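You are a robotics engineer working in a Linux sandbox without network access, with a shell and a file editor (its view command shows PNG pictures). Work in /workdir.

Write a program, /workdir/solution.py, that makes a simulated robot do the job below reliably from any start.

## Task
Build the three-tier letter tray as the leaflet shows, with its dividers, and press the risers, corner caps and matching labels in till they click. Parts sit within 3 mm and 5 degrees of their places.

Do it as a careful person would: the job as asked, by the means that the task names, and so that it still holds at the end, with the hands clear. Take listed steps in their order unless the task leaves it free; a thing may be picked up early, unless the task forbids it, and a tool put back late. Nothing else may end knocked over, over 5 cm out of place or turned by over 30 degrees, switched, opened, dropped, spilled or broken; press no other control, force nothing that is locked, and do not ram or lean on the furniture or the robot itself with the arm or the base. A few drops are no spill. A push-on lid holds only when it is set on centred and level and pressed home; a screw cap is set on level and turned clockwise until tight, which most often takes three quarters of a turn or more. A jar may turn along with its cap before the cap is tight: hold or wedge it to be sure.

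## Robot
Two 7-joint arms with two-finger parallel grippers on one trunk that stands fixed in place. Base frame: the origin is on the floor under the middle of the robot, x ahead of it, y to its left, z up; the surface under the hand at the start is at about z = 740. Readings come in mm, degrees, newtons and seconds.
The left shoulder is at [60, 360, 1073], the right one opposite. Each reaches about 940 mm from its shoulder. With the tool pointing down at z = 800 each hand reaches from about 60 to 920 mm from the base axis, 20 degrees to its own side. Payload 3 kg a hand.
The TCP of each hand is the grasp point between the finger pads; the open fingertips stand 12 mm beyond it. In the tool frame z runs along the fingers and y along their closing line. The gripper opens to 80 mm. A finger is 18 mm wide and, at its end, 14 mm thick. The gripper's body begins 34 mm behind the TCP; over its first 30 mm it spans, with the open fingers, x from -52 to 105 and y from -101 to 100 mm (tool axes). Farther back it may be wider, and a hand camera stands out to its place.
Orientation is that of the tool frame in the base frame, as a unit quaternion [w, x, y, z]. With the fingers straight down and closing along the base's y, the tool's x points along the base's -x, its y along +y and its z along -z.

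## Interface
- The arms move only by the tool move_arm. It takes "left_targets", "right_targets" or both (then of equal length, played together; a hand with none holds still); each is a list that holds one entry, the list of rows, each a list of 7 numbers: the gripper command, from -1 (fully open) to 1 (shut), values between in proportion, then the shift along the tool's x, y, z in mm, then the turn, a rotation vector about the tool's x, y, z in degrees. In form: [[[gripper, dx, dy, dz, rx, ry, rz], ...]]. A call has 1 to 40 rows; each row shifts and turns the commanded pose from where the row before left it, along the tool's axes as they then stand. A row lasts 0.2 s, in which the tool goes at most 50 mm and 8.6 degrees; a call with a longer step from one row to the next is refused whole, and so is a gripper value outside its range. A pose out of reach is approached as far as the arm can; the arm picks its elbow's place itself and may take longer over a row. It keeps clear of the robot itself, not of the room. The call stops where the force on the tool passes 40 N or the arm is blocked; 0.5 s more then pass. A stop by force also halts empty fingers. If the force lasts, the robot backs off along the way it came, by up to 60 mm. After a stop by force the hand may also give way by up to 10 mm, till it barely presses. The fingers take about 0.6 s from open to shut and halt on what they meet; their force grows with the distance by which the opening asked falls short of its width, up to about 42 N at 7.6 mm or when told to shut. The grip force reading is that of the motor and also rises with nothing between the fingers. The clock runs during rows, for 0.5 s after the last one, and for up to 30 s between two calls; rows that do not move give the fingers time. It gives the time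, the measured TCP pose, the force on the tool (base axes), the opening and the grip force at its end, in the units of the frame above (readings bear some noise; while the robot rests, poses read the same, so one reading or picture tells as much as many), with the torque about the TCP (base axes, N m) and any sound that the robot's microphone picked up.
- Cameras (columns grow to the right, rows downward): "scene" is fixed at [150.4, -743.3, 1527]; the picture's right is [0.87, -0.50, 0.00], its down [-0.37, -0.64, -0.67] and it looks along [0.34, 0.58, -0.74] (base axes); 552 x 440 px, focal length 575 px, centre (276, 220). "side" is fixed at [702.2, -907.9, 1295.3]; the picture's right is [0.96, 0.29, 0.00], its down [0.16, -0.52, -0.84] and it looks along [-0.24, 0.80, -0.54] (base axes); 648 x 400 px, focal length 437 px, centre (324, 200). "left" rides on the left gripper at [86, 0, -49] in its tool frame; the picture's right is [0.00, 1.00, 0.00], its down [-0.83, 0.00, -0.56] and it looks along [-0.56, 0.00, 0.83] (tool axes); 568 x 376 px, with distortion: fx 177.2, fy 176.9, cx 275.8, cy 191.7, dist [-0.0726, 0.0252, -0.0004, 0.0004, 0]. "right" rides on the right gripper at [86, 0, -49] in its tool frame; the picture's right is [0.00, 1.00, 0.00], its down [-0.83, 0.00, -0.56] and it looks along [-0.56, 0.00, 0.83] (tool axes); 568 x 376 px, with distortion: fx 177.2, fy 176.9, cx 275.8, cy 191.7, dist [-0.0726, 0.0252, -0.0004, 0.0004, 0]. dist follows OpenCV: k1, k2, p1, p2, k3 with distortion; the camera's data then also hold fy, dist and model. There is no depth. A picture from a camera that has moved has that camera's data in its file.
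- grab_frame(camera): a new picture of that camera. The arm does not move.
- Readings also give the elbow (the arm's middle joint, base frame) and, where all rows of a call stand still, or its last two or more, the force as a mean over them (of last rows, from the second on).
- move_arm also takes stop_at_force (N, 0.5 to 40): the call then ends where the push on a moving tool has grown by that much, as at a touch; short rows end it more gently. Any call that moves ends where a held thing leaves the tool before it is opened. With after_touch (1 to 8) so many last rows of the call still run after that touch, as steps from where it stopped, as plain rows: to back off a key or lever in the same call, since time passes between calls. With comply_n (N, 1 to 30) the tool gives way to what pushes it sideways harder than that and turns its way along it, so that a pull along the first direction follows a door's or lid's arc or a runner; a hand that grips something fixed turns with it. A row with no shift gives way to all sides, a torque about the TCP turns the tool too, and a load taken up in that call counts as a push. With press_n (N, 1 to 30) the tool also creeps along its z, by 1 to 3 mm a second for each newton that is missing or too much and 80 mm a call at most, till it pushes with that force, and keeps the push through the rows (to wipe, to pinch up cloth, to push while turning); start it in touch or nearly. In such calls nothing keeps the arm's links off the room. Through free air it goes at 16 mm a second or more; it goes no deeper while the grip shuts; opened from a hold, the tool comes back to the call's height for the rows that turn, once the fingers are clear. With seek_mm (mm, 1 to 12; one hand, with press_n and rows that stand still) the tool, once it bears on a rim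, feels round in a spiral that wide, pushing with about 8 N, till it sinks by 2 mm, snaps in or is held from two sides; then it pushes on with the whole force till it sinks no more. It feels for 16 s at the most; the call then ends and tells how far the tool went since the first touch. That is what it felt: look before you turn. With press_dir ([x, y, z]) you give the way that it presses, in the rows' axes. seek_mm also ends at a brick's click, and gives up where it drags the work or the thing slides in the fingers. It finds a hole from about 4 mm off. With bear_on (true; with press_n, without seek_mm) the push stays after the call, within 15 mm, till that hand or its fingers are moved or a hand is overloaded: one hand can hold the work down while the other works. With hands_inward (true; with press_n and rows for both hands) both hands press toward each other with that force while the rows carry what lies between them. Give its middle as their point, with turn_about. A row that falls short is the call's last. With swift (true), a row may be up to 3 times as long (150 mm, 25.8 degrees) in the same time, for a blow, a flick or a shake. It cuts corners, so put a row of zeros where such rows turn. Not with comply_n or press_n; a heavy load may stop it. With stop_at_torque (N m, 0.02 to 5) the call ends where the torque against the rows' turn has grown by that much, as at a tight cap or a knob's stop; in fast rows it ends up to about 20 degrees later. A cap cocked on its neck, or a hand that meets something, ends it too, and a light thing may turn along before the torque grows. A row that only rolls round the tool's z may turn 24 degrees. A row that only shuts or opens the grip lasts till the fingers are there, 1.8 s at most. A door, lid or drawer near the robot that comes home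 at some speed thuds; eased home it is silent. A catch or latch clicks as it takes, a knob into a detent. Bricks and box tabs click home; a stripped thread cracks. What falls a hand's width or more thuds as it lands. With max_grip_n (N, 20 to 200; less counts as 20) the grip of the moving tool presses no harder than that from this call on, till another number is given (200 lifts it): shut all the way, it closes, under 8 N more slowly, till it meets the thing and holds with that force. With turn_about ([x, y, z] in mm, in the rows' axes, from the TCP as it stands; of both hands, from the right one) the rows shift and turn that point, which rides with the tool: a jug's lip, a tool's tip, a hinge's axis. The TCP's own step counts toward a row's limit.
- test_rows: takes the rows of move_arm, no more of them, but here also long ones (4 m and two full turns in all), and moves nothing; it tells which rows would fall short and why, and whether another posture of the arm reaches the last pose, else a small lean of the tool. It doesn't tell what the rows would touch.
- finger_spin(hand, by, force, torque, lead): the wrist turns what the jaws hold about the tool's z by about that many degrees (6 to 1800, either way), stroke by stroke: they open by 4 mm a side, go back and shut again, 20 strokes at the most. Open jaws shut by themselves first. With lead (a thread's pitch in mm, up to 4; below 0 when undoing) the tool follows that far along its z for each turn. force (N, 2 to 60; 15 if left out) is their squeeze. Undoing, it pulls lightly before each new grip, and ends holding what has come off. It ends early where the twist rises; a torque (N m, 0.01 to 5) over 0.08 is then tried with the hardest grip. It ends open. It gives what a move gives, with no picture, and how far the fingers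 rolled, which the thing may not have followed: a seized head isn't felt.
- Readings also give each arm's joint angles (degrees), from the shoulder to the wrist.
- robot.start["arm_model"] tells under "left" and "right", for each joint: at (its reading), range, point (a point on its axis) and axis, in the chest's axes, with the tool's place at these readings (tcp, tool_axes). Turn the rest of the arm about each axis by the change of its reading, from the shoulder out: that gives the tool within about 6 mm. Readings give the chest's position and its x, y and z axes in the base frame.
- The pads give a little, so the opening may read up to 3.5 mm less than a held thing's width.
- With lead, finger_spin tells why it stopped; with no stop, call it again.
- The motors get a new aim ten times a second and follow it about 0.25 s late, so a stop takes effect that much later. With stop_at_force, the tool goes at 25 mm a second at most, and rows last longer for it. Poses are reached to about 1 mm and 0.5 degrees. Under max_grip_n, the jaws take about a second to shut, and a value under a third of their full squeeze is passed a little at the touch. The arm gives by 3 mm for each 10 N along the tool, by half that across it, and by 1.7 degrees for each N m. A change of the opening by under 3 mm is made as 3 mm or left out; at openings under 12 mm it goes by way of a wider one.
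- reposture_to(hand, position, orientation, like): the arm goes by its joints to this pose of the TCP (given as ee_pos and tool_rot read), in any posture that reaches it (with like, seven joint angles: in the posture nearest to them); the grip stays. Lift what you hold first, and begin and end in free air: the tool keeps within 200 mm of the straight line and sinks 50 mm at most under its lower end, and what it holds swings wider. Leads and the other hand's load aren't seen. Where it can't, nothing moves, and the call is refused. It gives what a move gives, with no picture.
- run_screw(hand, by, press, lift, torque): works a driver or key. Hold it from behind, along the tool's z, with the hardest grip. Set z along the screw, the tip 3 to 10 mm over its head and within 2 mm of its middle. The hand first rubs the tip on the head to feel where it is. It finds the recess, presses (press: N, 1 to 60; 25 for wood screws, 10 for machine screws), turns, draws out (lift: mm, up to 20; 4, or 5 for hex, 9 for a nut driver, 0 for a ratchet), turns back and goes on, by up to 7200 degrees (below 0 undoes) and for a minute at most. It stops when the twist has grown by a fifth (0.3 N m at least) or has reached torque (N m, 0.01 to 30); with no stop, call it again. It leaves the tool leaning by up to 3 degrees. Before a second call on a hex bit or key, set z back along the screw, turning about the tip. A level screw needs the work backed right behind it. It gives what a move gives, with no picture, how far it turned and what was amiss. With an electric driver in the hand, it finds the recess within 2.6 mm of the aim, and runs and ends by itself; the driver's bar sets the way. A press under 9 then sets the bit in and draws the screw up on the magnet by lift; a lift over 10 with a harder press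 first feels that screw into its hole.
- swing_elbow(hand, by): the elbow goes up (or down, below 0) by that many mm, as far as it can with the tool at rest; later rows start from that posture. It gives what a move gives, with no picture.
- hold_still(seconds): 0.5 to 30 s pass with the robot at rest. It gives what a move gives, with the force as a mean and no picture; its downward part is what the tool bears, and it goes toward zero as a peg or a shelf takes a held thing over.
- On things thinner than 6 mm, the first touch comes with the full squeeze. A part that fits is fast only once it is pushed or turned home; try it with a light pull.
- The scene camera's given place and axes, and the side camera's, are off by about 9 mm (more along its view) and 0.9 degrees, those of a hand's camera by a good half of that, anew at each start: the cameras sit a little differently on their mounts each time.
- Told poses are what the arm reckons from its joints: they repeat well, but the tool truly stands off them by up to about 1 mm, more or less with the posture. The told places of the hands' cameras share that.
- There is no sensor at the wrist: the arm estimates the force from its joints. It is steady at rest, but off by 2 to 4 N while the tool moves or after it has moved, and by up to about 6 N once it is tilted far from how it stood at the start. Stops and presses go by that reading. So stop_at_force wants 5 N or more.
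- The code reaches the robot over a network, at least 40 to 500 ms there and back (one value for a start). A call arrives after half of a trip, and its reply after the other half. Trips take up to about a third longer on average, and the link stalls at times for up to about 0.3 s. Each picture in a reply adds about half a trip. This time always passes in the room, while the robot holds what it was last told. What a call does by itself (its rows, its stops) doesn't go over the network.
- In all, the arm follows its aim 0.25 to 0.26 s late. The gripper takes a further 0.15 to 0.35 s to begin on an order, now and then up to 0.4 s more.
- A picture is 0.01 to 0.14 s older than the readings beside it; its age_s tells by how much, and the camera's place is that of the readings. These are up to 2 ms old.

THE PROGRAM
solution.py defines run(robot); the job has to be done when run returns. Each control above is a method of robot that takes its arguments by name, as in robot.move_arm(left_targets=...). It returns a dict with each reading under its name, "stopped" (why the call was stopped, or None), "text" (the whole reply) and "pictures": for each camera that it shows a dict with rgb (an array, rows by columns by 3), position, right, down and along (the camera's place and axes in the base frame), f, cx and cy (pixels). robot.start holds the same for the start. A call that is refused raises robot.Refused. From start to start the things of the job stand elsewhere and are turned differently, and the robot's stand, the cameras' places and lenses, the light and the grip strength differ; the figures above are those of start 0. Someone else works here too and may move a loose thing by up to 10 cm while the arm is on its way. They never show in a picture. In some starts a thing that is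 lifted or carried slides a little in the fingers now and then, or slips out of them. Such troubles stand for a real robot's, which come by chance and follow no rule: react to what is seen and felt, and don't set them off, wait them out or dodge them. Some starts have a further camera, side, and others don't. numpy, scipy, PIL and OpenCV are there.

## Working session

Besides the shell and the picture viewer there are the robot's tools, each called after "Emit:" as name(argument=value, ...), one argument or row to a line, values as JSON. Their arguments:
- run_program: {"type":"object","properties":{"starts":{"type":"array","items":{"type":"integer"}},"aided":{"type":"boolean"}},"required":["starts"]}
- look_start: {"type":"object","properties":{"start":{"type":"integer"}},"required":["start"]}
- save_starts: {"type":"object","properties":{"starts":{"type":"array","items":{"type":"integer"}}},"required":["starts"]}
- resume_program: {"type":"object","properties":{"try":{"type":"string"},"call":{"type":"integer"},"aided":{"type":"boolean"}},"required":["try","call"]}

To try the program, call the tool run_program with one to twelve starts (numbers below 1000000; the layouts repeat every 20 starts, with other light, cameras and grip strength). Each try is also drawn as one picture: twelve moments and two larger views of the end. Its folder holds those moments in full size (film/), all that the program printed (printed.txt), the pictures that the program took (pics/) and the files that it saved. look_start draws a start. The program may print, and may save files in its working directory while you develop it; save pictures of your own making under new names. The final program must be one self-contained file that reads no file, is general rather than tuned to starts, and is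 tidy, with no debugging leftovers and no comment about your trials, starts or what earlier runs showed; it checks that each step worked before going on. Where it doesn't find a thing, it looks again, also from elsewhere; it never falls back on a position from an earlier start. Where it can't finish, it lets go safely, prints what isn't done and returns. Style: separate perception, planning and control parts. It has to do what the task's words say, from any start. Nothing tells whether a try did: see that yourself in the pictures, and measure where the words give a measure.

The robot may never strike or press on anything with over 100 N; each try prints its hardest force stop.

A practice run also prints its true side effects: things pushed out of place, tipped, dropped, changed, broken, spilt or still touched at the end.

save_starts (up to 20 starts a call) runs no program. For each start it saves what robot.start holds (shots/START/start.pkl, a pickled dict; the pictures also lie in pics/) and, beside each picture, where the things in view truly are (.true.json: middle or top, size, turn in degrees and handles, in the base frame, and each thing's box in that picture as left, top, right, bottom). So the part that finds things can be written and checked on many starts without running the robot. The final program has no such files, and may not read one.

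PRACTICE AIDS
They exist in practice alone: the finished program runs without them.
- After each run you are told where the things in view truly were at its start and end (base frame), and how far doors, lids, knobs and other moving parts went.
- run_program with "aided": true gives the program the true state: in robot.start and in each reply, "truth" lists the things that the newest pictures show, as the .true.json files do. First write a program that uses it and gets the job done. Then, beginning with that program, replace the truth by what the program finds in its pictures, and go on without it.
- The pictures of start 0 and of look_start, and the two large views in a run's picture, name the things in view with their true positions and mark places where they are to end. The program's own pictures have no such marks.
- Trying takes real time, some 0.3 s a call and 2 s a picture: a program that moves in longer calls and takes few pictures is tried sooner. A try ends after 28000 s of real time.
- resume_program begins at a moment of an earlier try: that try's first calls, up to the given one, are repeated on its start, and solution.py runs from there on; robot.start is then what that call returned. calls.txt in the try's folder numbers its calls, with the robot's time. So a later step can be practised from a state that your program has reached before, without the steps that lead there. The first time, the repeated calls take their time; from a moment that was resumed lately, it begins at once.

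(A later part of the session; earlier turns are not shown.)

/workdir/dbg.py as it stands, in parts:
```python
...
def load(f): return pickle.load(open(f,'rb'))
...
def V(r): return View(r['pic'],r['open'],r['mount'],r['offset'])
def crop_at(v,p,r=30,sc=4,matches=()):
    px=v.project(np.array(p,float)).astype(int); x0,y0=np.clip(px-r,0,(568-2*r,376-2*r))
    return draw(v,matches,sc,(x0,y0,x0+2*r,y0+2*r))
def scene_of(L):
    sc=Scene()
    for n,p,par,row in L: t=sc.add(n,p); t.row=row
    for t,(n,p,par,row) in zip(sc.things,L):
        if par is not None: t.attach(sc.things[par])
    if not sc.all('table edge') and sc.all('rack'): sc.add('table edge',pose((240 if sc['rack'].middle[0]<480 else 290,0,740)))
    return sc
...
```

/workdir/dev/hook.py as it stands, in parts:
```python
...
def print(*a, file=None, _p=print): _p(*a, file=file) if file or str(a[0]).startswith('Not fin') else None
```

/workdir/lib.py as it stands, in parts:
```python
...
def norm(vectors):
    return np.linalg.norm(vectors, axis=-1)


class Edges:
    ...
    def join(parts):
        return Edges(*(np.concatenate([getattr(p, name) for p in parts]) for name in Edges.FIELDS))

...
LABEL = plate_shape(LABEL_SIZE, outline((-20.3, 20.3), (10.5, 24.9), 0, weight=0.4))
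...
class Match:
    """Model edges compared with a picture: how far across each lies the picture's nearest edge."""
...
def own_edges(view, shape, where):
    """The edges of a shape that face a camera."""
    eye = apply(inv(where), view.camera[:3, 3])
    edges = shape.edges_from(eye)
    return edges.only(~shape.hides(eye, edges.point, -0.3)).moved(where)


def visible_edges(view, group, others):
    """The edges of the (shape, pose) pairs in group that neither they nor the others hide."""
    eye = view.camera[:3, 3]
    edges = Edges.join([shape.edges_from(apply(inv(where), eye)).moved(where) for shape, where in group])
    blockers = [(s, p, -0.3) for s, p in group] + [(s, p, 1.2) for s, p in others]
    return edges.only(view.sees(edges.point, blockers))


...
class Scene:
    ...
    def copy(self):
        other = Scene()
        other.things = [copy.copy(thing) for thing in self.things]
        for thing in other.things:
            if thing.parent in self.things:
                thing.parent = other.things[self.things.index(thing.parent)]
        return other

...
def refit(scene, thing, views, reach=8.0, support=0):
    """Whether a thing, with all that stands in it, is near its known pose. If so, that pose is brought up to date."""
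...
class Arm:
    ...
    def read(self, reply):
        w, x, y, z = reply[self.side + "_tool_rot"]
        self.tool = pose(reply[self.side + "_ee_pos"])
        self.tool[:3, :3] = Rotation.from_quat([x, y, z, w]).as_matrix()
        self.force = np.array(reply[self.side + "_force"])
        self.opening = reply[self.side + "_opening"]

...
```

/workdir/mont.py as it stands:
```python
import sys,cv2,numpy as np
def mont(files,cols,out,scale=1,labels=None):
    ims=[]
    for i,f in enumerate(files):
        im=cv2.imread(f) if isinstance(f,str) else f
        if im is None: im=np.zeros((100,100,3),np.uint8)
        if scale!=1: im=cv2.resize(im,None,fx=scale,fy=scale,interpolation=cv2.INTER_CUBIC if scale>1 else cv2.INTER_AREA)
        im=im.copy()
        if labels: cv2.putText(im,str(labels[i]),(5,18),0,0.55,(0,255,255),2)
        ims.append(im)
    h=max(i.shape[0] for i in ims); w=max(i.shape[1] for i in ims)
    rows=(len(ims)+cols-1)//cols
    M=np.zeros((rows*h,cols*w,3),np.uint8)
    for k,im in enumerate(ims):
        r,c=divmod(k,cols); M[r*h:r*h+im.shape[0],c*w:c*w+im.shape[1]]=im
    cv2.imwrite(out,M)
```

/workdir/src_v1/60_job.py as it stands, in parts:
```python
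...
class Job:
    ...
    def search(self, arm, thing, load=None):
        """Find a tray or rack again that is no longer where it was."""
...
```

```bash
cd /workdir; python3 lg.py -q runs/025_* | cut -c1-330
```

```text
== runs/025_start200
[187] riser l l0 w13  !![196]DROP_riser_[442._59._839.] F0.11@448,55,772 F0.05@427,35,783 F0.08@556,176,785 F0.11@689,109,743 F0.5@422,96,747
[294] riser l l12 w62  !![297]the_left_hand_met_something
[391] riser r l0 w13  !![400]DROP_riser_[530._-42._910.] F0.71@520,-21,823
[425] riser r l0 w13 HAND t7.1 p:1.6 p*0.3 OK
[469] riser r l0 w13  !![478]DROP_riser_[_542._-156._911.] F0.57@614,-139,750
[528] orange label r l0 w4  t6.8 p:1.1 p*-0.1 OK !![556]SLID_[0._0.] !![556]no_plan !![556]SLID_[0._0.] !![556]no_plan !![556]SLID_[0._0.] !![556]no_plan !![556]SLID_[0._0.] !![556]no_plan !![556]SLID_[0._0.] !![556]no_plan !![556]SLID_[0._0.] !![556]no_plan !![556]SLID_[0._0.] !![556]no_plan !![556]SLID_[0._0.] !![556]no_plan !
[710] riser r l24 w62  SETDOWN t759.0 F0.72@490,267,747
[803] riser l l12 w13 HAND t0.9 p*-0.8 OK
[944] cream label l l12 w4  t-6.8 !![961]met_nothing_where_its_seat_should_be SETDOWN t767.1 F0.81@500,269,754
[977] cream label l l0 w4  t-5.9 !![998]met_nothing_where_its_seat_should_be SETDOWN t765.9 F0.8@499,269,754
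[1014] cream label l l0 w4  t-7.0 !![1035]met_nothing_where_its_seat_should_be SETDOWN t766.3 F0.83@498,269,754
[1051] cream label l l0 w4  t-5.0 !![1075]met_nothing_where_its_seat_should_be SETDOWN t765.4 F0.75@500,270,754
[1091] cream label l l0 w4  t-2.4 p:-12.4 p:-16.1 p:-17.5 t-5.8 !![1133]met_nothing_where_its_seat_should_be SETDOWN t766.6 F0.8@496,270,754
[1149] cream label l l0 w4  t-5.4 !![1167]met_nothing_where_its_seat_should_be SETDOWN t765.7 F0.83@500,270,754
[1183] cream label l l0 w4  t-5.2 !![1199]met_nothing_where_its_seat_should_be SETDOWN t765.3 F0.8@500,270,754
[1215] cream label l l0 w4  t-5.7 !![1236]met_nothing_where_its_seat_should_be SETDOWN t765.0 F0.83@501,269,754
[1252] cream label l l0 w4  t2.2 p:-12.4 p:-17.6 p:-19.7 t-5.0 !![1286]met_nothing_where_its_seat_should_be SETDOWN t768.9 F0.83@503,269,754
[1302] cream label l l0 w4  t-5.8 !![1323]met_nothing_where_its_seat_should_be SETDOWN t765.4 F0.79@500,270,754
[1339] cream label l l0 w4  t-5.4 !![1362]met_nothing_where_its_seat_should_be SETDOWN t766.0 F0.77@502,270,754
[1378] cream label l l0 w4  t-6.1 !![1399]met_nothing_where_its_seat_should_be !![1399]LOST_could_not_be_fitted SETDOWN t765.3 F0.74@499,270,754
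[1415] cap l l0 w17  !![1425]DROP_cap_[574._124._894.]
[1450] cap l l0 w6 HAND t-5.4 !![1481]met_nothing_where_its_seat_should_be SETDOWN t760.8
[1497] cap r l0 w17  t-5.8 !![1513]met_nothing_where_its_seat_should_be SETDOWN t762.1
[1529] cap r l0 w17  t-6.0 !![1550]met_nothing_where_its_seat_should_be SETDOWN t762.4
[1566] cap r l0 w17  t-6.1 !![1592]met_nothing_where_its_seat_should_be SETDOWN t761.2
[1608] cap r l0 w17  t-6.8 !![1631]met_nothing_where_its_seat_should_be SETDOWN t762.0
[1647] cap r l0 w17  t-6.3 !![1668]met_nothing_where_its_seat_should_be SETDOWN t762.9
[1684] cap r l0 w17  t-5.8 !![1704]met_nothing_where_its_seat_should_be SETDOWN t761.1
[1720] cap r l0 w17  t-6.9 !![1741]met_nothing_where_its_seat_should_be SETDOWN t762.9
[1757] cap r l0 w17  t-5.7 !![1773]met_nothing_where_its_seat_should_be SETDOWN t761.9
[1789] cap r l0 w17  t-6.3 !![1810]met_nothing_where_its_seat_should_be SETDOWN t761.4
[1826] cap r l0 w17  t-7.0 !![1847]met_nothing_where_its_seat_should_be !![1847]LOST_could_not_be_fitted SETDOWN t762.5
[1919] divider r l0 w2  !![1932]DROP_divider_[_577._-237._985.] F0.7@591,-212,756
[1965] divider r l0 w37 HAND t766.0 !![1982]is_awry_in_the_fingers SETDOWN t751.8 F0.83@465,-390,742
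[1999] divider r l0 w37 HAND t751.7 t0.1 p:0.1 OK
== runs/025_start201
[67] cap r l0 w6  SETDOWN t764.7
[318] orange label r l0 w4  !![328]DROP_orange_label_[359._-48._885.] F0.65@355,-27,754
[353] orange label l l24 w24  t776.0 SETDOWN t779.3 F0.77@369,305,754
[382] orange label l l0 w4 HAND t766.8 t7.2 p:0.8 p*-0.2 OK
[483] cream tray r l0 w3  !![497]DROP_cream_tray_[_489._-130._947.] !![578]LOST_the_cream_tray_is_not_to_be_found
== runs/025_start204
[231] orange tray l l0 w3  !![240]DROP_orange_tray_[485._316._877.]
[256] orange tray l l18 w3  !![259]the_left_hand_met_something
[262] orange tray l l18 w3  !![265]the_left_hand_met_something
[268] orange tray l l18 w3  !![271]the_left_hand_met_something
[274] orange tray l l18 w3  !![277]the_left_hand_met_something
[280] orange tray l l18 w3  !![283]the_left_hand_met_something
[286] orange tray l l18 w3  !![289]the_left_hand_met_something
[292] orange tray l l18 w3  !![295]the_left_hand_met_something
[298] orange tray l l18 w3  !![301]the_left_hand_met_something
[304] orange tray l l18 w3  !![307]the_left_hand_met_something
[310] orange tray l l18 w3  !![313]the_left_hand_met_something
[316] orange tray l l18 w3  !![319]the_left_hand_met_something !![319]LOST_the_orange_tray_could_not_be_fitted
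== runs/025_start205
[399] cream tray r l0 w3  !![408]DROP_cream_tray_[_460._-132._948.] !![489]LOST_the_cream_tray_is_not_to_be_found
== runs/025_start206
[73] cap l l0 w17  SETDOWN t753.5
[124] riser r l0 w13  !![134]DROP_riser_[_505._-115._838.] F0.62@547,-83,747
[158] riser l l0 w60  SETDOWN t753.3 F0.87@380,329,747
[188] riser l l0 w13 HAND t7.2 p*-0.4 OK
[230] teal label l l0 w4  !![239]DROP_teal_label_[333._89._815.] F0.77@320,104,754
[429] orange label r l0 w4  !![439]DROP_orange_label_[_322._-187._851.] F0.15@322,-175,756 F0.44@460,101,831 F0.0@527,-411,767 F0.0@375,-299,750 F0.71@407,-140,757
[542] orange label r l0 w47 HAND t766.8 t1.2 p*-0.1 OK
[616] riser l l0 w13  !![628]DROP_riser_[462._135._910.]
== runs/025_start207
[163] riser r l0 w13  !![172]DROP_riser_[_458._-172._838.] F0.67@463,-176,785
[496] cream label l l0 w4  t7.8 p:7.7 t7.2 p:7.0 t6.9 p:6.8 t6.9 p:6.9 t7.1 p:7.8 t6.3 p:6.2 t6.1 p:5.9 t6.8 p:6.8 t9.8 p:9.8 t4.9 p:4.7 t6.2 p:4.4 t10.0 p:10.0 t6.9 p:6.9 t7.2 p:7.0 !![712]does_not_find_its_seat SETDOWN t772.1 F0.9@381,332,754
[728] cream label l l0 w4  t8.2 p:7.8 t7.2 p:7.2 t7.2 p:7.2 t7.0 p:7.1 t7.3 p:7.1 t7.0 p:6.9 t7.2 p:7.2 t6.9 p:7.0 t7.2 p:7.1 t7.3 p:7.2 t7.5 p:7.4 t7.4 p:7.3 t6.9 p:6.8 t7.3 p:7.2 !![929]does_not_find_its_seat SETDOWN t765.8 F0.81@382,329,754
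[945] cream label l l0 w4  t8.3 p:8.1 t7.2 p:7.3 t7.4 p:7.2 t7.4 p:7.2 t7.0 p:7.0 t7.0 p:6.9 t7.2 p:7.1 t6.8 p:7.0 t7.0 p:6.8 t7.3 p:7.2 t6.8 p:6.2 t7.2 p:7.1 t7.5 p:7.3 t7.1 p:6.9 !![1148]does_not_find_its_seat SETDOWN t768.3 F0.82@381,329,754
[1216] cap r l12 w17  !![1225]the_part_slipped_out_of_the_fingers
[1276] divider l l0 w2  !![1285]DROP_divider_[528._177._870.]
== runs/025_start209
[47] cap r l24 w17  SETDOWN !![56]DROP_cap_[_399._-315._830.]
[174] riser l l0 w13  !![183]DROP_riser_[396._59._838.] F0.59@420,78,754
[208] riser l l13 w13 HAND t0.3 p:0.0 p:0.0 p:-0.3 OK
[490] cap r l0 w6 HAND t1.4 p*0.4 OK
[532] cap r l12 w17  !![542]DROP_cap_[_525._-182._857.]
[567] cap r l0 w6 HAND t1.1 p*-0.3 OK
== runs/025_start212
[442] cream label l l12 w4  !![454]DROP_cream_label_[356._38._959.] F0.44@311,20,742 F0.28@365,37,907 F0.24@368,36,908 F0.3@417,100,919 F0.2@429,-211,759 F0.0@673,-577,770 F0.25@338,95,766
[611] cream label l l12 w40  t754.0 !![626]the_fingers_missed_the_cream_label F0.29@327,8,742 F0.2@375,57,907 F0.0@511,222,778 F0.01@446,-53,902 F0.29@329,9,742 F0.17@315,4,757 F0.2@435,-211,761 F0.16@338,-3,906 F0.36@362,38,906 F0.16@322,-5,763 F0.05@557,225,757
[833] cream label l l10 w4 HAND t919.2 !![844]the_fingers_missed_the_cream_label F0.43@306,12,764 F0.25@367,54,898 F0.11@353,-18,899 F0.0@662,-522,751 F0.45@326,8,743 F0.12@524,-200,744 F0.23@428,-211,761 F0.39@328,-1,760 F0.01@345,97,760 !![1037]SLID_[37._-5.] !![1037]no_plan F0.39@328,8,742 F0.02@570,212,765 F0.2@387,1,905 F0.
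[1231] cream label r l0 w47 HAND t751.7 t6.5 p:6.0 t6.7 p:6.3 t6.4 p:6.1 t7.4 p:6.8 t6.7 p:6.5 t7.0 p:7.0 t6.7 p:6.5 t7.1 p:6.9 t6.7 p:6.3 t6.7 p:6.6 t7.2 p:6.9 t7.1 p:6.6 t6.4 p:6.1 t6.7 p:5.7 !![1463]does_not_find_its_seat SETDOWN t770.3 F0.83@399,310,754
[1580] divider l l0 w2  !![1590]DROP_divider_[531._221._908.] F0.37@542,223,773 F0.35@507,233,764 F0.01@516,114,758 F0.04@602,25,912 F0.42@496,-202,762 F0.16@464,-210,759 F0.14@372,-218,765 F0.34@535,-195,743 F0.34@515,211,764 F0.03@577,118,912
[1763] divider r l25 w37 HAND !![1765]is_not_where_it_was F0.15@534,-193,756 F0.43@479,-203,765 F0.07@501,87,902 F0.04@595,24,903 F0.21@513,-201,754 F0.27@403,-211,759 F0.44@531,223,773 F0.31@561,211,766 F0.28@481,-54,908
[1935] divider l l0 w2  !![1937]is_not_where_it_was
[1959] divider l l0 w2  !![1961]is_not_where_it_was F0.4@530,220,763 F0.0@576,98,759 F0.4@795,113,758 F0.02@530,123,755 F0.3@526,-201,755 F0.23@489,209,765 F0.24@470,-211,759 F0.23@511,86,914 F0.11@468,-48,908
[2131] divider r l0 w2  t-0.2 p:-0.3 OK !![2154]SLID_[0._0.] !![2154]no_plan !![2154]SLID_[0._0.] !![2154]no_plan !![2154]SLID_[0._0.] !![2154]no_plan !![2154]SLID_[0._0.] !![2154]no_plan !![2154]SLID_[0._0.] !![2154]no_plan !![2154]SLID_[0._0.] !![2154]no_plan !![2154]SLID_[0._0.] !![2154]no_plan !![2154]SLID_[0._0.] !![2154]no
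== runs/025_start215
[67] cap l l36 w17  SETDOWN t766.5
[143] teal label l l0 w4  !![152]DROP_teal_label_[321._210._815.] F0.0@468,485,765 F0.0@437,533,753 F0.0@412,555,764 F0.14@392,78,754 F0.0@526,-179,767 F0.0@482,-195,767 F0.14@678,-524,770 F0.0@439,-71,773
[397] orange tray l l0 w3  !![406]DROP_orange_tray_[444._469._877.]
[669] cap r l0 w17  !![679]DROP_cap_[_563._-182._969.]
[704] cap r l0 w6 HAND t0.6 p*-0.7 OK
[742] cream label l l0 w47  !![755]DROP_cream_label_[401._229._961.] F0.34@408,229,768 F0.35@324,148,754 F0.09@544,225,765 F0.22@362,32,904 F0.29@477,-193,754 F0.08@534,-188,761 F0.3@428,106,900 F0.23@770,-109,774 F0.38@529,-189,769
[937] cream label r l7 w47  !![939]is_not_where_it_was F0.28@393,0,903 F0.3@557,-192,752 F0.27@412,-195,754 F0.02@768,-96,749 F0.23@475,-195,769 F0.14@511,-180,769 F0.38@405,227,763 F0.26@392,32,902 F0.0@570,-180,757 F0.28@561,-189,762
[1171] cap r l0 w6 HAND t0.3 p*-0.9 OK
[1234] divider l l0 w2  !![1248]DROP_divider_[512._172._985.] F0.5@507,150,752
[1272] divider l l0 w44  t766.7 !![1282]the_fingers_missed_the_divider F0.57@519,136,750
[1304] divider r l0 w2  t-0.2 p:-0.2 OK !![1333]SLID_[0._0.] !![1333]no_plan !![1333]SLID_[0._0.] !![1333]no_plan !![1333]SLID_[0._0.] !![1333]no_plan !![1333]SLID_[0._0.] !![1333]no_plan !![1333]SLID_[0._0.] !![1333]no_plan !![1333]SLID_[0._0.] !![1333]no_plan !![1333]SLID_[0._0.] !![1333]no_plan !![1333]SLID_[0._0.] !![1333]no
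== runs/025_start219
[59] cap l l24 w17  SETDOWN t765.7
[112] riser l l0 w13  !![123]DROP_riser_[428._119._884.] F0.61@425,119,766
[155] riser l l0 w15  SETDOWN t774.7 F0.83@361,368,747
[180] riser l l12 w13 HAND t-0.0 p*-1.2 OK
[223] teal label l l12 w4  !![232]DROP_teal_label_[343._261._860.] F0.65@344,260,756
[264] teal label l l0 w27  t766.6 SETDOWN !![276]the_left_arm_fell_short SETDOWN t752.2 F0.96@340,410,743
[293] teal label l l0 w47 HAND t752.5 t0.9 p*-0.7 OK
[392] orange tray l l0 w3  !![401]DROP_orange_tray_[518._166._876.]
[447] riser r l0 w13  !![458]DROP_riser_[362._-61._910.] F0.65@363,42,747
[491] riser l l24 w60  SETDOWN !![505]the_left_arm_fell_short SETDOWN SETDOWN SETDOWN SETDOWN SETDOWN SETDOWN SETDOWN SETDOWN SETDOWN SETDOWN !![515]LOST_could_not_be_fitted SETDOWN !![516]the_left_arm_fell_short SETDOWN SETDOWN SETDOWN SETDOWN SETDOWN SETDOWN SETDOWN SETDOWN SETDOWN SETDOWN SETDOWN !![527]LOST_could_not_be_fitt
```

```bash
cd /workdir && cat > t58.py <<'E'
import glob,re
for f in sorted(glob.glob('runs/0*/log.txt')):
    L=open(f).read().split('\n'); pick=None
    try: J={int(l.split()[0]):l for l in open(f.replace('log','joints'))}
    except: J={}
    for l in L:
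        if 'PICK' in l: pick=l
        if 'closed' in l: closed=l
        if 'left the tool' in l:
            c=int(l[1:l.index(']')]); m=re.search(r'row (\d+) \((\w+)',l); j=re.findall(r'\[(.*?)\]',J.get(c,''))
            pos=j[m[2]=='right'].split(', ')[:3] if len(j)==2 else None
            print(f[5:-8],re.search(r'PICK (.*?\])',pick)[1] if pick else '',' calls after closing',c-int(closed[1:closed.index(']')]),'row',m[1],pos)
E
python3 t58.py; ls runs | grep -E "^0(19|2[0-5])" | wc -l
```

```text
54Traceback (most recent call last):
  File "/workdir/t58.py", line 12, in <module>
    print(f[5:-8],re.search(r'PICK (.*?\])',pick)[1] if pick else '',' calls after closing',c-int(closed[1:closed.index(']')]),'row',m[1],pos)
                                                                                                  ^^^^^^
NameError: name 'closed' is not defined
```

```bash
cd /workdir && awk '/PICK cream label/{p=1} p{print}' runs/025_start207/log.txt | grep -v "press" | cut -c1-140 | head -24; awk '/\[1231\] PICK cream label/{p=1} p{print}' runs/025_start212/log.txt | grep -v "press" | cut -c1-140 | head -16
```

```text
[496] PICK cream label [402. 177. 746.] left hd 0 lean 0 w 4.1 cost 0.0  cpu 97
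[498]   refit rack [-0.8  -0.73  0.    0.    0.   -0.01] 0.96 709
[503]   closed 4.1 [ 0.23 -0.39 -0.9 ]
[506]   held cream label [ 0.36 -1.22  0.4   1.22  0.11  1.18] 0.83 155 0.83 True
[506]   refit cream tray [ 1.55  0.66  0.    0.    0.   -0.16] 0.81 344
[512]   touch [-0.06  0.04  9.17] -> [0.29 0.29 7.77] lean 1 True yaw 0.37 0.37 T [-0.02  0.09  0.13]
[517]   held cream label [-0.05  0.33 -0.08 -0.43  0.04  0.06] 0.81 152 0.81 True
[517]   refit cream tray [ 0.08 -0.07  0.    0.    0.    0.04] 0.83 358
[523]   touch [-0.01 -0.33 10.2 ] -> [ 0.09 -0.04  7.2 ] lean 1 True yaw -0.37 -0.37 T [0.04 0.04 0.11]
[528]   held cream label [-0.   -0.26 -0.02  0.32 -0.    0.44] 0.84 165 0.84 True
[528]   refit cream tray [ 0.01 -0.09  0.    0.    0.    0.04] 0.87 375
[539]   touch [ 0.81 -0.71  8.11] -> [0.42 0.   6.91] lean 1 True yaw -0.2 -0.2 T [0.07 0.02 0.02]
[544]   held cream label [ 0.    0.18 -0.03 -0.14  0.06  0.12] 0.83 163 0.83 True
[544]   refit cream tray [ 0.24 -0.06  0.    0.    0.    0.  ] 0.84 360
[555]   touch [-0.1   0.3   8.54] -> [-0.72  0.68  6.93] lean 1 True yaw 0.16 0.16 T [-0.19 -0.   -0.2 ]
[560]   held cream label [-0.09 -0.15 -0.09  0.06 -0.06 -0.01] 0.78 156 0.80 True
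[560]   refit cream tray [-0.17 -0.03  0.    0.    0.    0.03] 0.80 346
[570]   touch [-0.05  0.85  9.52] -> [-0.18  1.12  7.12] lean 1 True yaw -0.02 -0.02 T [-0.11 -0.18 -0.05]
[575]   held cream label [-0.09 -0.08 -0.1   0.04 -0.04  0.12] 0.82 163 0.82 True
[575]   refit cream tray [0.   0.2  0.   0.   0.   0.03] 0.83 359
[586]   touch [-0.19 -0.59  9.41] -> [-0.19 -0.68  6.31] lean 1 True yaw -0.17 -0.01 T [ 0.05 -0.11 -0.07]
[591]   held cream label [-0.08  0.04 -0.1   0.01 -0.01 -0.05] 0.85 169 0.85 True
[591]   refit cream tray [ 0.26 -0.31  0.    0.    0.    0.  ] 0.87 373
[602]   touch [ 1.76 -0.18  9.01] -> [1.87 0.02 6.11] lean 1 True yaw 0.04 0.04 T [-0.03 -0.06  0.01]
[1231] PICK cream label [314.   3. 743.] right hd 20 lean 0 w 47.0 cost 3.8 HANDOVER cpu 391
[1233]   refit cream label [-2.13 -1.82  0.    0.    0.    0.74] 0.61 145
[1239]   touch [314.2   2.3 753.4] -> [313.8   2.5 751.7] lean 0 True yaw 0 0 T [-0.03 -0.1   0.  ]
[1241]   closed 46.8 [0.27 0.5  0.3 ]
[1244]   held cream label [-0.07  0.07 -0.28 -0.1   0.66  0.01] 0.83 162 0.83 True
[1247]   inhand cream label [-0.71  1.4  -0.94  0.2   0.56 -0.11] 0.85 193
[1251]   closed 4.2 [-0.09 -0.03 -0.77]
[1257]   held cream label [ 0.16  0.16  0.09 -0.44  0.19 -0.53] 0.64 111 0.65 True
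[1257]   refit cream tray [-0.42  0.18  0.    0.    0.   -0.06] 0.75 319
[1266]   touch [0.13 0.18 8.25] -> [0.2  0.4  6.45] lean 0 True yaw -0.05 -0.05 T [-0.14 -0.08  0.05]
[1271]   held cream label [ 0.3   0.24  0.09 -0.3   0.48 -0.51] 0.74 143 0.74 True
[1271]   refit cream tray [ 0.01  0.1   0.    0.    0.   -0.04] 0.73 287
[1282]   touch [-0.34 -0.07  8.89] -> [-0.1   0.37  6.69] lean 1 True yaw -0.08 -0.08 T [-0.19  0.01 -0.14]
[1287]   held cream label [ 0.1  -0.14 -0.15  0.05  0.42 -0.23] 0.75 145 0.75 True
[1287]   refit cream tray [ 0.04 -0.07  0.    0.    0.   -0.05] 0.74 296
[1294]   touch [ 0.68 -0.07  8.63] -> [ 0.89 -0.12  6.43] lean 1 True yaw -0.05 -0.06 T [0.08 0.04 0.09]
```

```bash
cd /workdir && sed -i 's/^    L=open(f).read().split/    closed="[0]"; L=open(f).read().split/' t58.py && python3 t58.py; cat > t54.py <<'E'
from dbg import *
import sys,glob
ims=[]
for a in sys.argv[1:]:
    s,c=a.split(':'); r=load(glob.glob(f'runs/0*_start{s}/v{int(c):04d}.pkl')[-1]); v=V(r); sc=scene_of(r['scene'])
    part=min([t for t in sc.things if t.shape is LABEL],key=lambda t:norm(t.middle-v.tool[:3,3]))
    tray=sc[part.name.split()[0]+' tray']; refit(sc,tray,[v],5)
    m=Match(v,own_edges(v,LABEL,part.pose),1.5); m2=Match(v,visible_edges(v,[(tray.shape,tray.pose)],[(LABEL,part.pose)]),1.5)
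    c=part.middle-(0,0,12)
    ims.append(np.vstack([crop_at(v,c,45,5),crop_at(v,c,45,5,[m,m2])]))
cv2.imwrite('v/a.png',np.hstack(ims))
E
python3 t54.py 207:506 207:528 212:1271
```

```text
019_start13   calls after closing 188 row 4 ['450', '364', '876']
019_start13   calls after closing 188 row 4 ['450', '364', '876']
019_start7   calls after closing 608 row 15 ['356', '294', '1049']
021_start6 cream tray [ 433. -374.  740.]  calls after closing 2 row 5 ['469', '-298', '945']
022_start19 cream label [400. 277. 746.]  calls after closing 2 row 9 ['476', '200', '957']
022_start6 cream label [399. 229. 746.]  calls after closing 2 row 8 ['391', '154', '958']
022_start8 cap [661. -72. 752.]  calls after closing 2 row 18 ['600', '-210', '773']
024_start105 cap [275. 183. 747.]  calls after closing 2 row 10 ['320', '154', '971']
024_start108 cap [ 600. -289.  751.]  calls after closing 2 row 4 ['600', '-330', '779']
024_start110 riser [ 323. -133.  754.]  calls after closing 2 row 10 ['372', '-113', '910']
024_start111 riser [ 375. -133.  754.]  calls after closing 2 row 4 ['374', '-82', '839']
024_start113 orange tray [441. 452. 740.]  calls after closing 2 row 6 ['454', '340', '875']
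025_start207 cap [ 576. -183.  754.]  calls after closing 1 row 4 ['576', '-183', '781']
```

View /workdir/v/a.png

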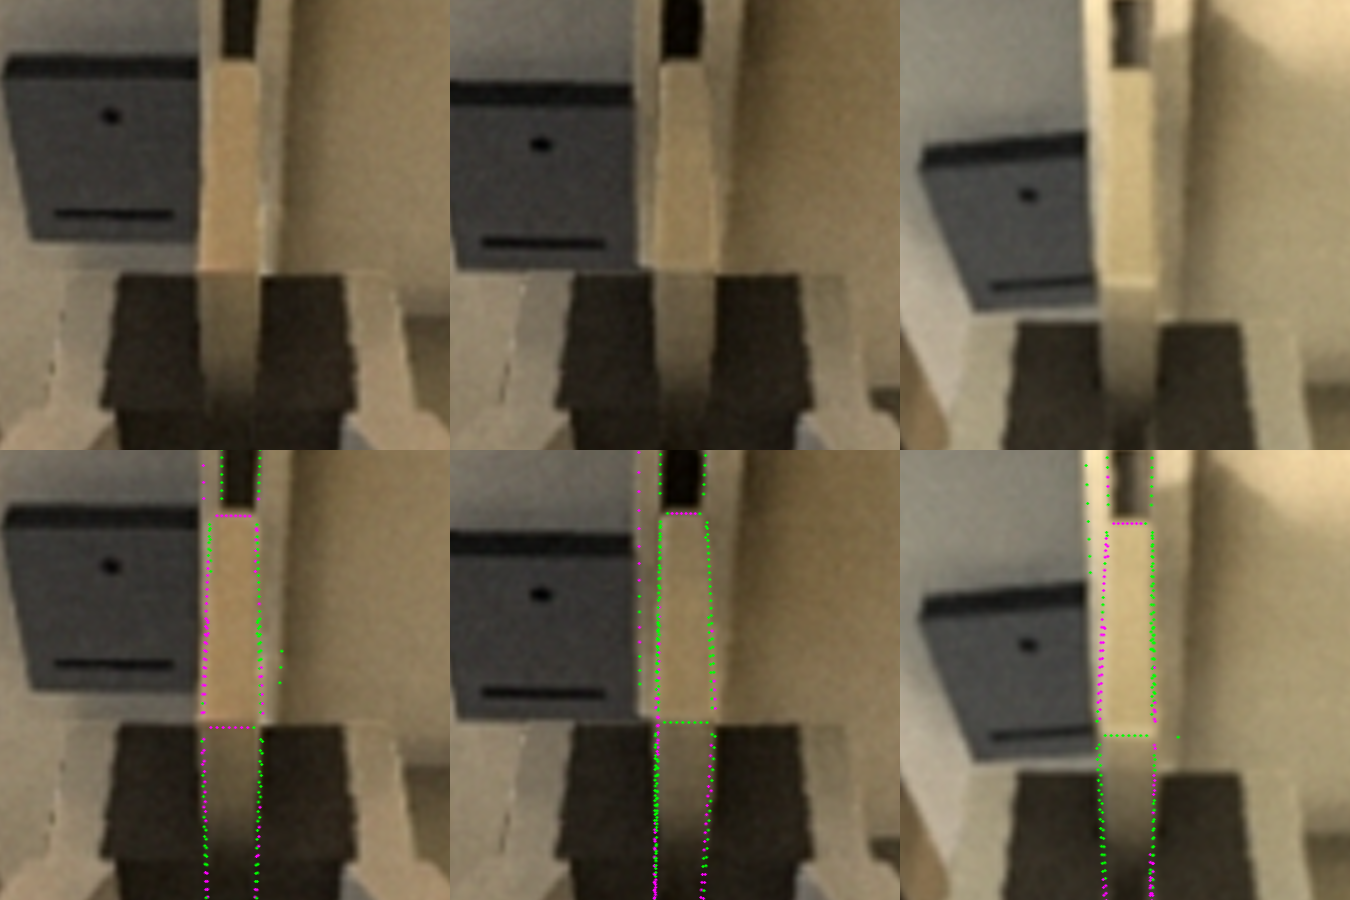

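```bash
cd /workdir && cat > t59.py <<'E'
import glob,re,numpy as np
np.set_printoptions(precision=2,suppress=True,linewidth=200)
for f in sorted(glob.glob('runs/02[45]*/log.txt')):
    cur=None
    for l in open(f):
        m=re.match(r'\[(\d+)\] PICK (\w+) label .*? (\w+) hd (\S+) lean (\S+) w (\S+) cost \S+ (\w*)',l)
        if 'PICK' in l: cur=dict(c=m[1],col=m[2],side=m[3],lean=m[5],acc=np.zeros(6),t=[],first=None) if m and float(m[6])<5 and m[7]!='HANDOVER' else None
        if not cur: continue
        if ' held ' in l:
            cur['acc']=cur['acc']+np.array(re.search(r'\[(.*?)\]',l[8:])[1].split(),float)
        if 'touch' in l and 'yaw' in l:
            z=re.findall(r'\[(.*?)\]',l[7:]); cur['t'].append((cur['acc'].copy(),np.array(z[1].split(),float),float(l.split('yaw')[1].split()[1])))
        if 'DONE' in l or 'does not find' in l:
            a,o,y=cur['t'][0]; a2,o2,y2=cur['t'][-1]
            print(f[5:8],f[14:17],cur['col'][:4],cur['side'][0],'l'+cur['lean'],'n',len(cur['t']),'first y/roll/yaw',a[[1,3,5]],'x,z',a[[0,2]],'off',o,'| last',*([a2[[1,3,5]],o2] if len(cur['t'])>1 else []),'FAIL'*('DONE' not in l)); cur=None
E
python3 t59.py
```

```text
024 102 teal l l0 n 5 first y/roll/yaw [-0.73 -0.44 -0.58] x,z [-0.23 -0.3 ] off [ 0.17 -0.19  8.42] | last [-0.72 -0.63 -1.02] [0.29 0.39 7.25] 
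024 102 crea l l0 n 1 first y/roll/yaw [-1.41 -0.3  -0.36] x,z [ 0.1  -0.06] off [0.1  0.72 7.47] | last 
024 103 crea l l24 n 1 first y/roll/yaw [-0.04  0.14  1.04] x,z [0.49 0.62] off [0.21 0.38 1.44] | last 
024 108 oran r l0 n 2 first y/roll/yaw [ 0.28 -0.22 -0.13] x,z [0.16 0.05] off [ 0.9  -0.52  7.65] | last [-0.02 -0.18 -0.01] [-0.18 -0.23  1.64] 
024 110 crea l l0 n 1 first y/roll/yaw [-0.24  0.03  0.26] x,z [0.2  0.28] off [0.21 0.33 7.32] | last 
024 111 crea l l0 n 3 first y/roll/yaw [0.73 0.15 0.38] x,z [0.12 1.65] off [0.88 0.82 6.35] | last [ 0.97  0.4  -0.03] [ 0.92 -0.32  5.69] 
024 113 crea l l0 n 1 first y/roll/yaw [-0.3   0.27  0.01] x,z [0.49 0.57] off [ 0.42 -0.19  6.73] | last 
024 114 crea l l24 n 1 first y/roll/yaw [ 0.19 -0.32 -0.44] x,z [-0.25 -0.38] off [0.03 0.22 7.54] | last 
024 116 crea l l0 n 1 first y/roll/yaw [-0.27  0.55  0.11] x,z [0.37 0.43] off [0.27 0.5  7.07] | last 
024 117 crea l l0 n 1 first y/roll/yaw [-0.28 -0.55 -0.72] x,z [0.33 0.35] off [0.05 0.03 0.96] | last 
024 118 crea l l24 n 2 first y/roll/yaw [-0.02  0.88 -1.12] x,z [0.36 0.68] off [-0.62 -0.09  7.53] | last [ 0.53  0.03 -1.53] [0.79 0.94 7.25] 
024 119 crea l l0 n 1 first y/roll/yaw [-0.43  0.23  0.19] x,z [0.3  0.34] off [0.1  0.03 0.76] | last 
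025 200 teal l l0 n 1 first y/roll/yaw [ 0.09 -0.31 -0.33] x,z [-0.16 -0.25] off [0.36 0.35 7.95] | last 
025 200 oran r l0 n 1 first y/roll/yaw [-0.13  0.55  0.48] x,z [0.27 0.25] off [0.19 0.02 6.75] | last 
025 201 teal l l0 n 1 first y/roll/yaw [ 0.12 -0.37  0.1 ] x,z [-0.2  -0.21] off [-0.18  0.75  7.31] | last 
025 204 teal l l0 n 1 first y/roll/yaw [-0.63  0.37  0.24] x,z [0.14 0.  ] off [0.49 0.06 7.59] | last 
025 205 teal l l0 n 1 first y/roll/yaw [ 0.01 -0.41 -0.23] x,z [-0.01 -0.18] off [-0.27  0.39  7.28] | last 
025 205 oran r l0 n 2 first y/roll/yaw [ 1.96  0.19 -0.65] x,z [ 0.46 -1.16] off [ 0.5  -0.27  8.77] | last [ 2.2   0.36 -0.28] [0.09 0.33 1.32] 
025 206 teal l l12 n 1 first y/roll/yaw [-0.22 -0.06 -0.02] x,z [-0.1  -0.09] off [-0.47  0.35  1.56] | last 
025 206 crea l l0 n 1 first y/roll/yaw [ 0.49 -0.1  -0.19] x,z [0.03 0.15] off [0.16 0.45 1.05] | last 
025 207 teal l l0 n 1 first y/roll/yaw [-0.23 -0.12 -0.35] x,z [-0.09 -0.19] off [0.16 0.08 8.09] | last 
025 207 oran r l0 n 1 first y/roll/yaw [-0.07 -0.18 -0.04] x,z [0.36 0.42] off [-0.02  0.05  2.88] | last 
025 207 crea l l0 n 14 first y/roll/yaw [-1.22  1.22  1.18] x,z [0.36 0.4 ] off [0.29 0.29 7.77] | last [-0.89  1.03  1.15] [-1.8  -0.21  7.22] FAIL
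025 207 crea l l0 n 14 first y/roll/yaw [-1.02  1.33  1.14] x,z [0.29 0.29] off [0.1  0.27 8.22] | last [-1.27  0.98  1.63] [-2.26 -0.3   7.29] FAIL
025 207 crea l l0 n 14 first y/roll/yaw [-0.85  1.38  1.18] x,z [0.15 0.14] off [-0.01  0.13  8.28] | last [-1.16  0.96  1.76] [-2.01 -0.03  7.14] FAIL
025 207 crea l l0 n 1 first y/roll/yaw [ 0.37 -0.17 -0.49] x,z [-0.06 -0.07] off [0.02 0.17 1.7 ] | last 
025 209 teal l l0 n 1 first y/roll/yaw [ 0.45 -0.77 -0.62] x,z [0.25 0.23] off [ 0.34 -0.67  8.06] | last 
025 209 oran r l0 n 1 first y/roll/yaw [-0.38  0.69  0.93] x,z [ 0.1  -0.04] off [ 0.48 -0.28  7.34] | last 
025 212 teal l l0 n 1 first y/roll/yaw [-0.16 -0.02 -0.08] x,z [0.31 0.33] off [-0.13  0.06  6.88] | last 
025 212 oran r l0 n 1 first y/roll/yaw [ 0.09  0.13 -0.42] x,z [0.09 0.07] off [ 0.02 -0.02  6.93] | last 
025 212 crea l l0 n 2 first y/roll/yaw [-0.91  0.93  1.01] x,z [0.39 0.5 ] off [0.3  0.54 7.81] | last [-0.6   0.64  1.17] [-0.13 -0.22  6.4 ] 
025 215 teal l l0 n 1 first y/roll/yaw [-0.06  0.23  0.36] x,z [0.61 0.68] off [ 0.53 -0.18  0.92] | last 
025 215 oran r l0 n 1 first y/roll/yaw [ 0.06 -0.35 -0.09] x,z [0.14 0.24] off [0.03 0.13 1.26] | last 
```

```bash
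cd /workdir && cat > t60.py <<'E'
import glob,re,numpy as np
np.set_printoptions(precision=2,suppress=True,linewidth=200)
for f in sorted(glob.glob('runs/02[45]*/log.txt')):
    R={}; cur=None
    for l in open(f):
        m=re.match(r'\[(\d+)\] PICK (.*?) \[.*? (\w+) hd (\S+) lean (\S+) w (\S+) cost \S+ (\w*)',l)
        if m: cur=(m[3][0],m[2].split()[-1][:3]) if m[7]!='HANDOVER' and float(m[6])<18 else None
        if cur and ' held ' in l:
            R.setdefault(cur,[]).append(np.array(re.search(r'\[(.*?)\]',l[8:])[1].split(),float)); cur=None
    print(f[5:8],f[14:17],' | '.join(s+': '+' '.join(k+' '+','.join('%.1f'%v[1] for v in R.get((s,k),[])[:4]) for k in ('ris','lab','div')) for s in 'lr'))
E
python3 t60.py; grep -B1 -A12 "PICK orange label" runs/025_start205/log.txt | cut -c1-140
```

```text
024 102 l: ris -1.1,-0.3,-0.7,-0.2 lab -0.7,-1.4 div -1.3 | r: ris 0.0,-0.1,0.1 lab  div 0.2
024 103 l: ris -0.6,0.1,0.5,-0.7 lab -0.0 div -0.4 | r: ris 0.1,0.3,-0.2,0.1 lab  div -0.3
[296] DONE riser
[299] PICK orange label [ 320. -186.  746.] right hd 0 lean 0 w 4.1 cost 0.3  cpu 50
[301]   refit rack [ 0.42 -0.2   0.    0.    0.    0.02] 0.83 492
[310]   closed 4.3 [ 0.44 -0.08 -0.4 ]
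[313]   held orange label [ 0.46  1.96 -1.16  0.19  1.32 -0.65] 0.22 63 0.74 True
[313]   refit orange tray [-1.43 -0.02  0.    0.    0.    0.09] 0.76 285
[324]   touch [ 0.4  -0.27  9.27] -> [ 0.5  -0.27  8.77] lean 2 True yaw -0.18 -0.18 T [ 0.04 -0.26 -0.05]
[326]   press (12,) False [ 1.37 -0.09  8.58]
[329]   held orange label [-0.17  0.24 -0.13  0.17 -0.18  0.37] 0.67 114 0.67 True
[329]   refit orange tray [-0.23 -0.    0.    0.    0.   -0.01] 0.78 256
[337]   touch [ 0.24 -0.    9.32] -> [0.09 0.33 1.32] lean 2 True yaw -0.21 -0.21 T [-0.15  0.24  0.07]
[338]   # ['heard: snap']
[339]   press (18,) True [-0.15 -0.09 -0.31]
[342]   refit orange tray [ 0.01 -0.03  0.    0.    0.    0.08] 0.67 420Traceback (most recent call last):
  File "/workdir/t60.py", line 9, in <module>
    R.setdefault(cur,[]).append(np.array(re.search(r'\[(.*?)\]',l[8:])[1].split(),float)); cur=None
                                ~~~~~~~~^^^^^^^^^^^^^^^^^^^^^^^^^^^^^^^^^^^^^^^^^^^^^^^^
ValueError: could not convert string to float: "'heard:"
```

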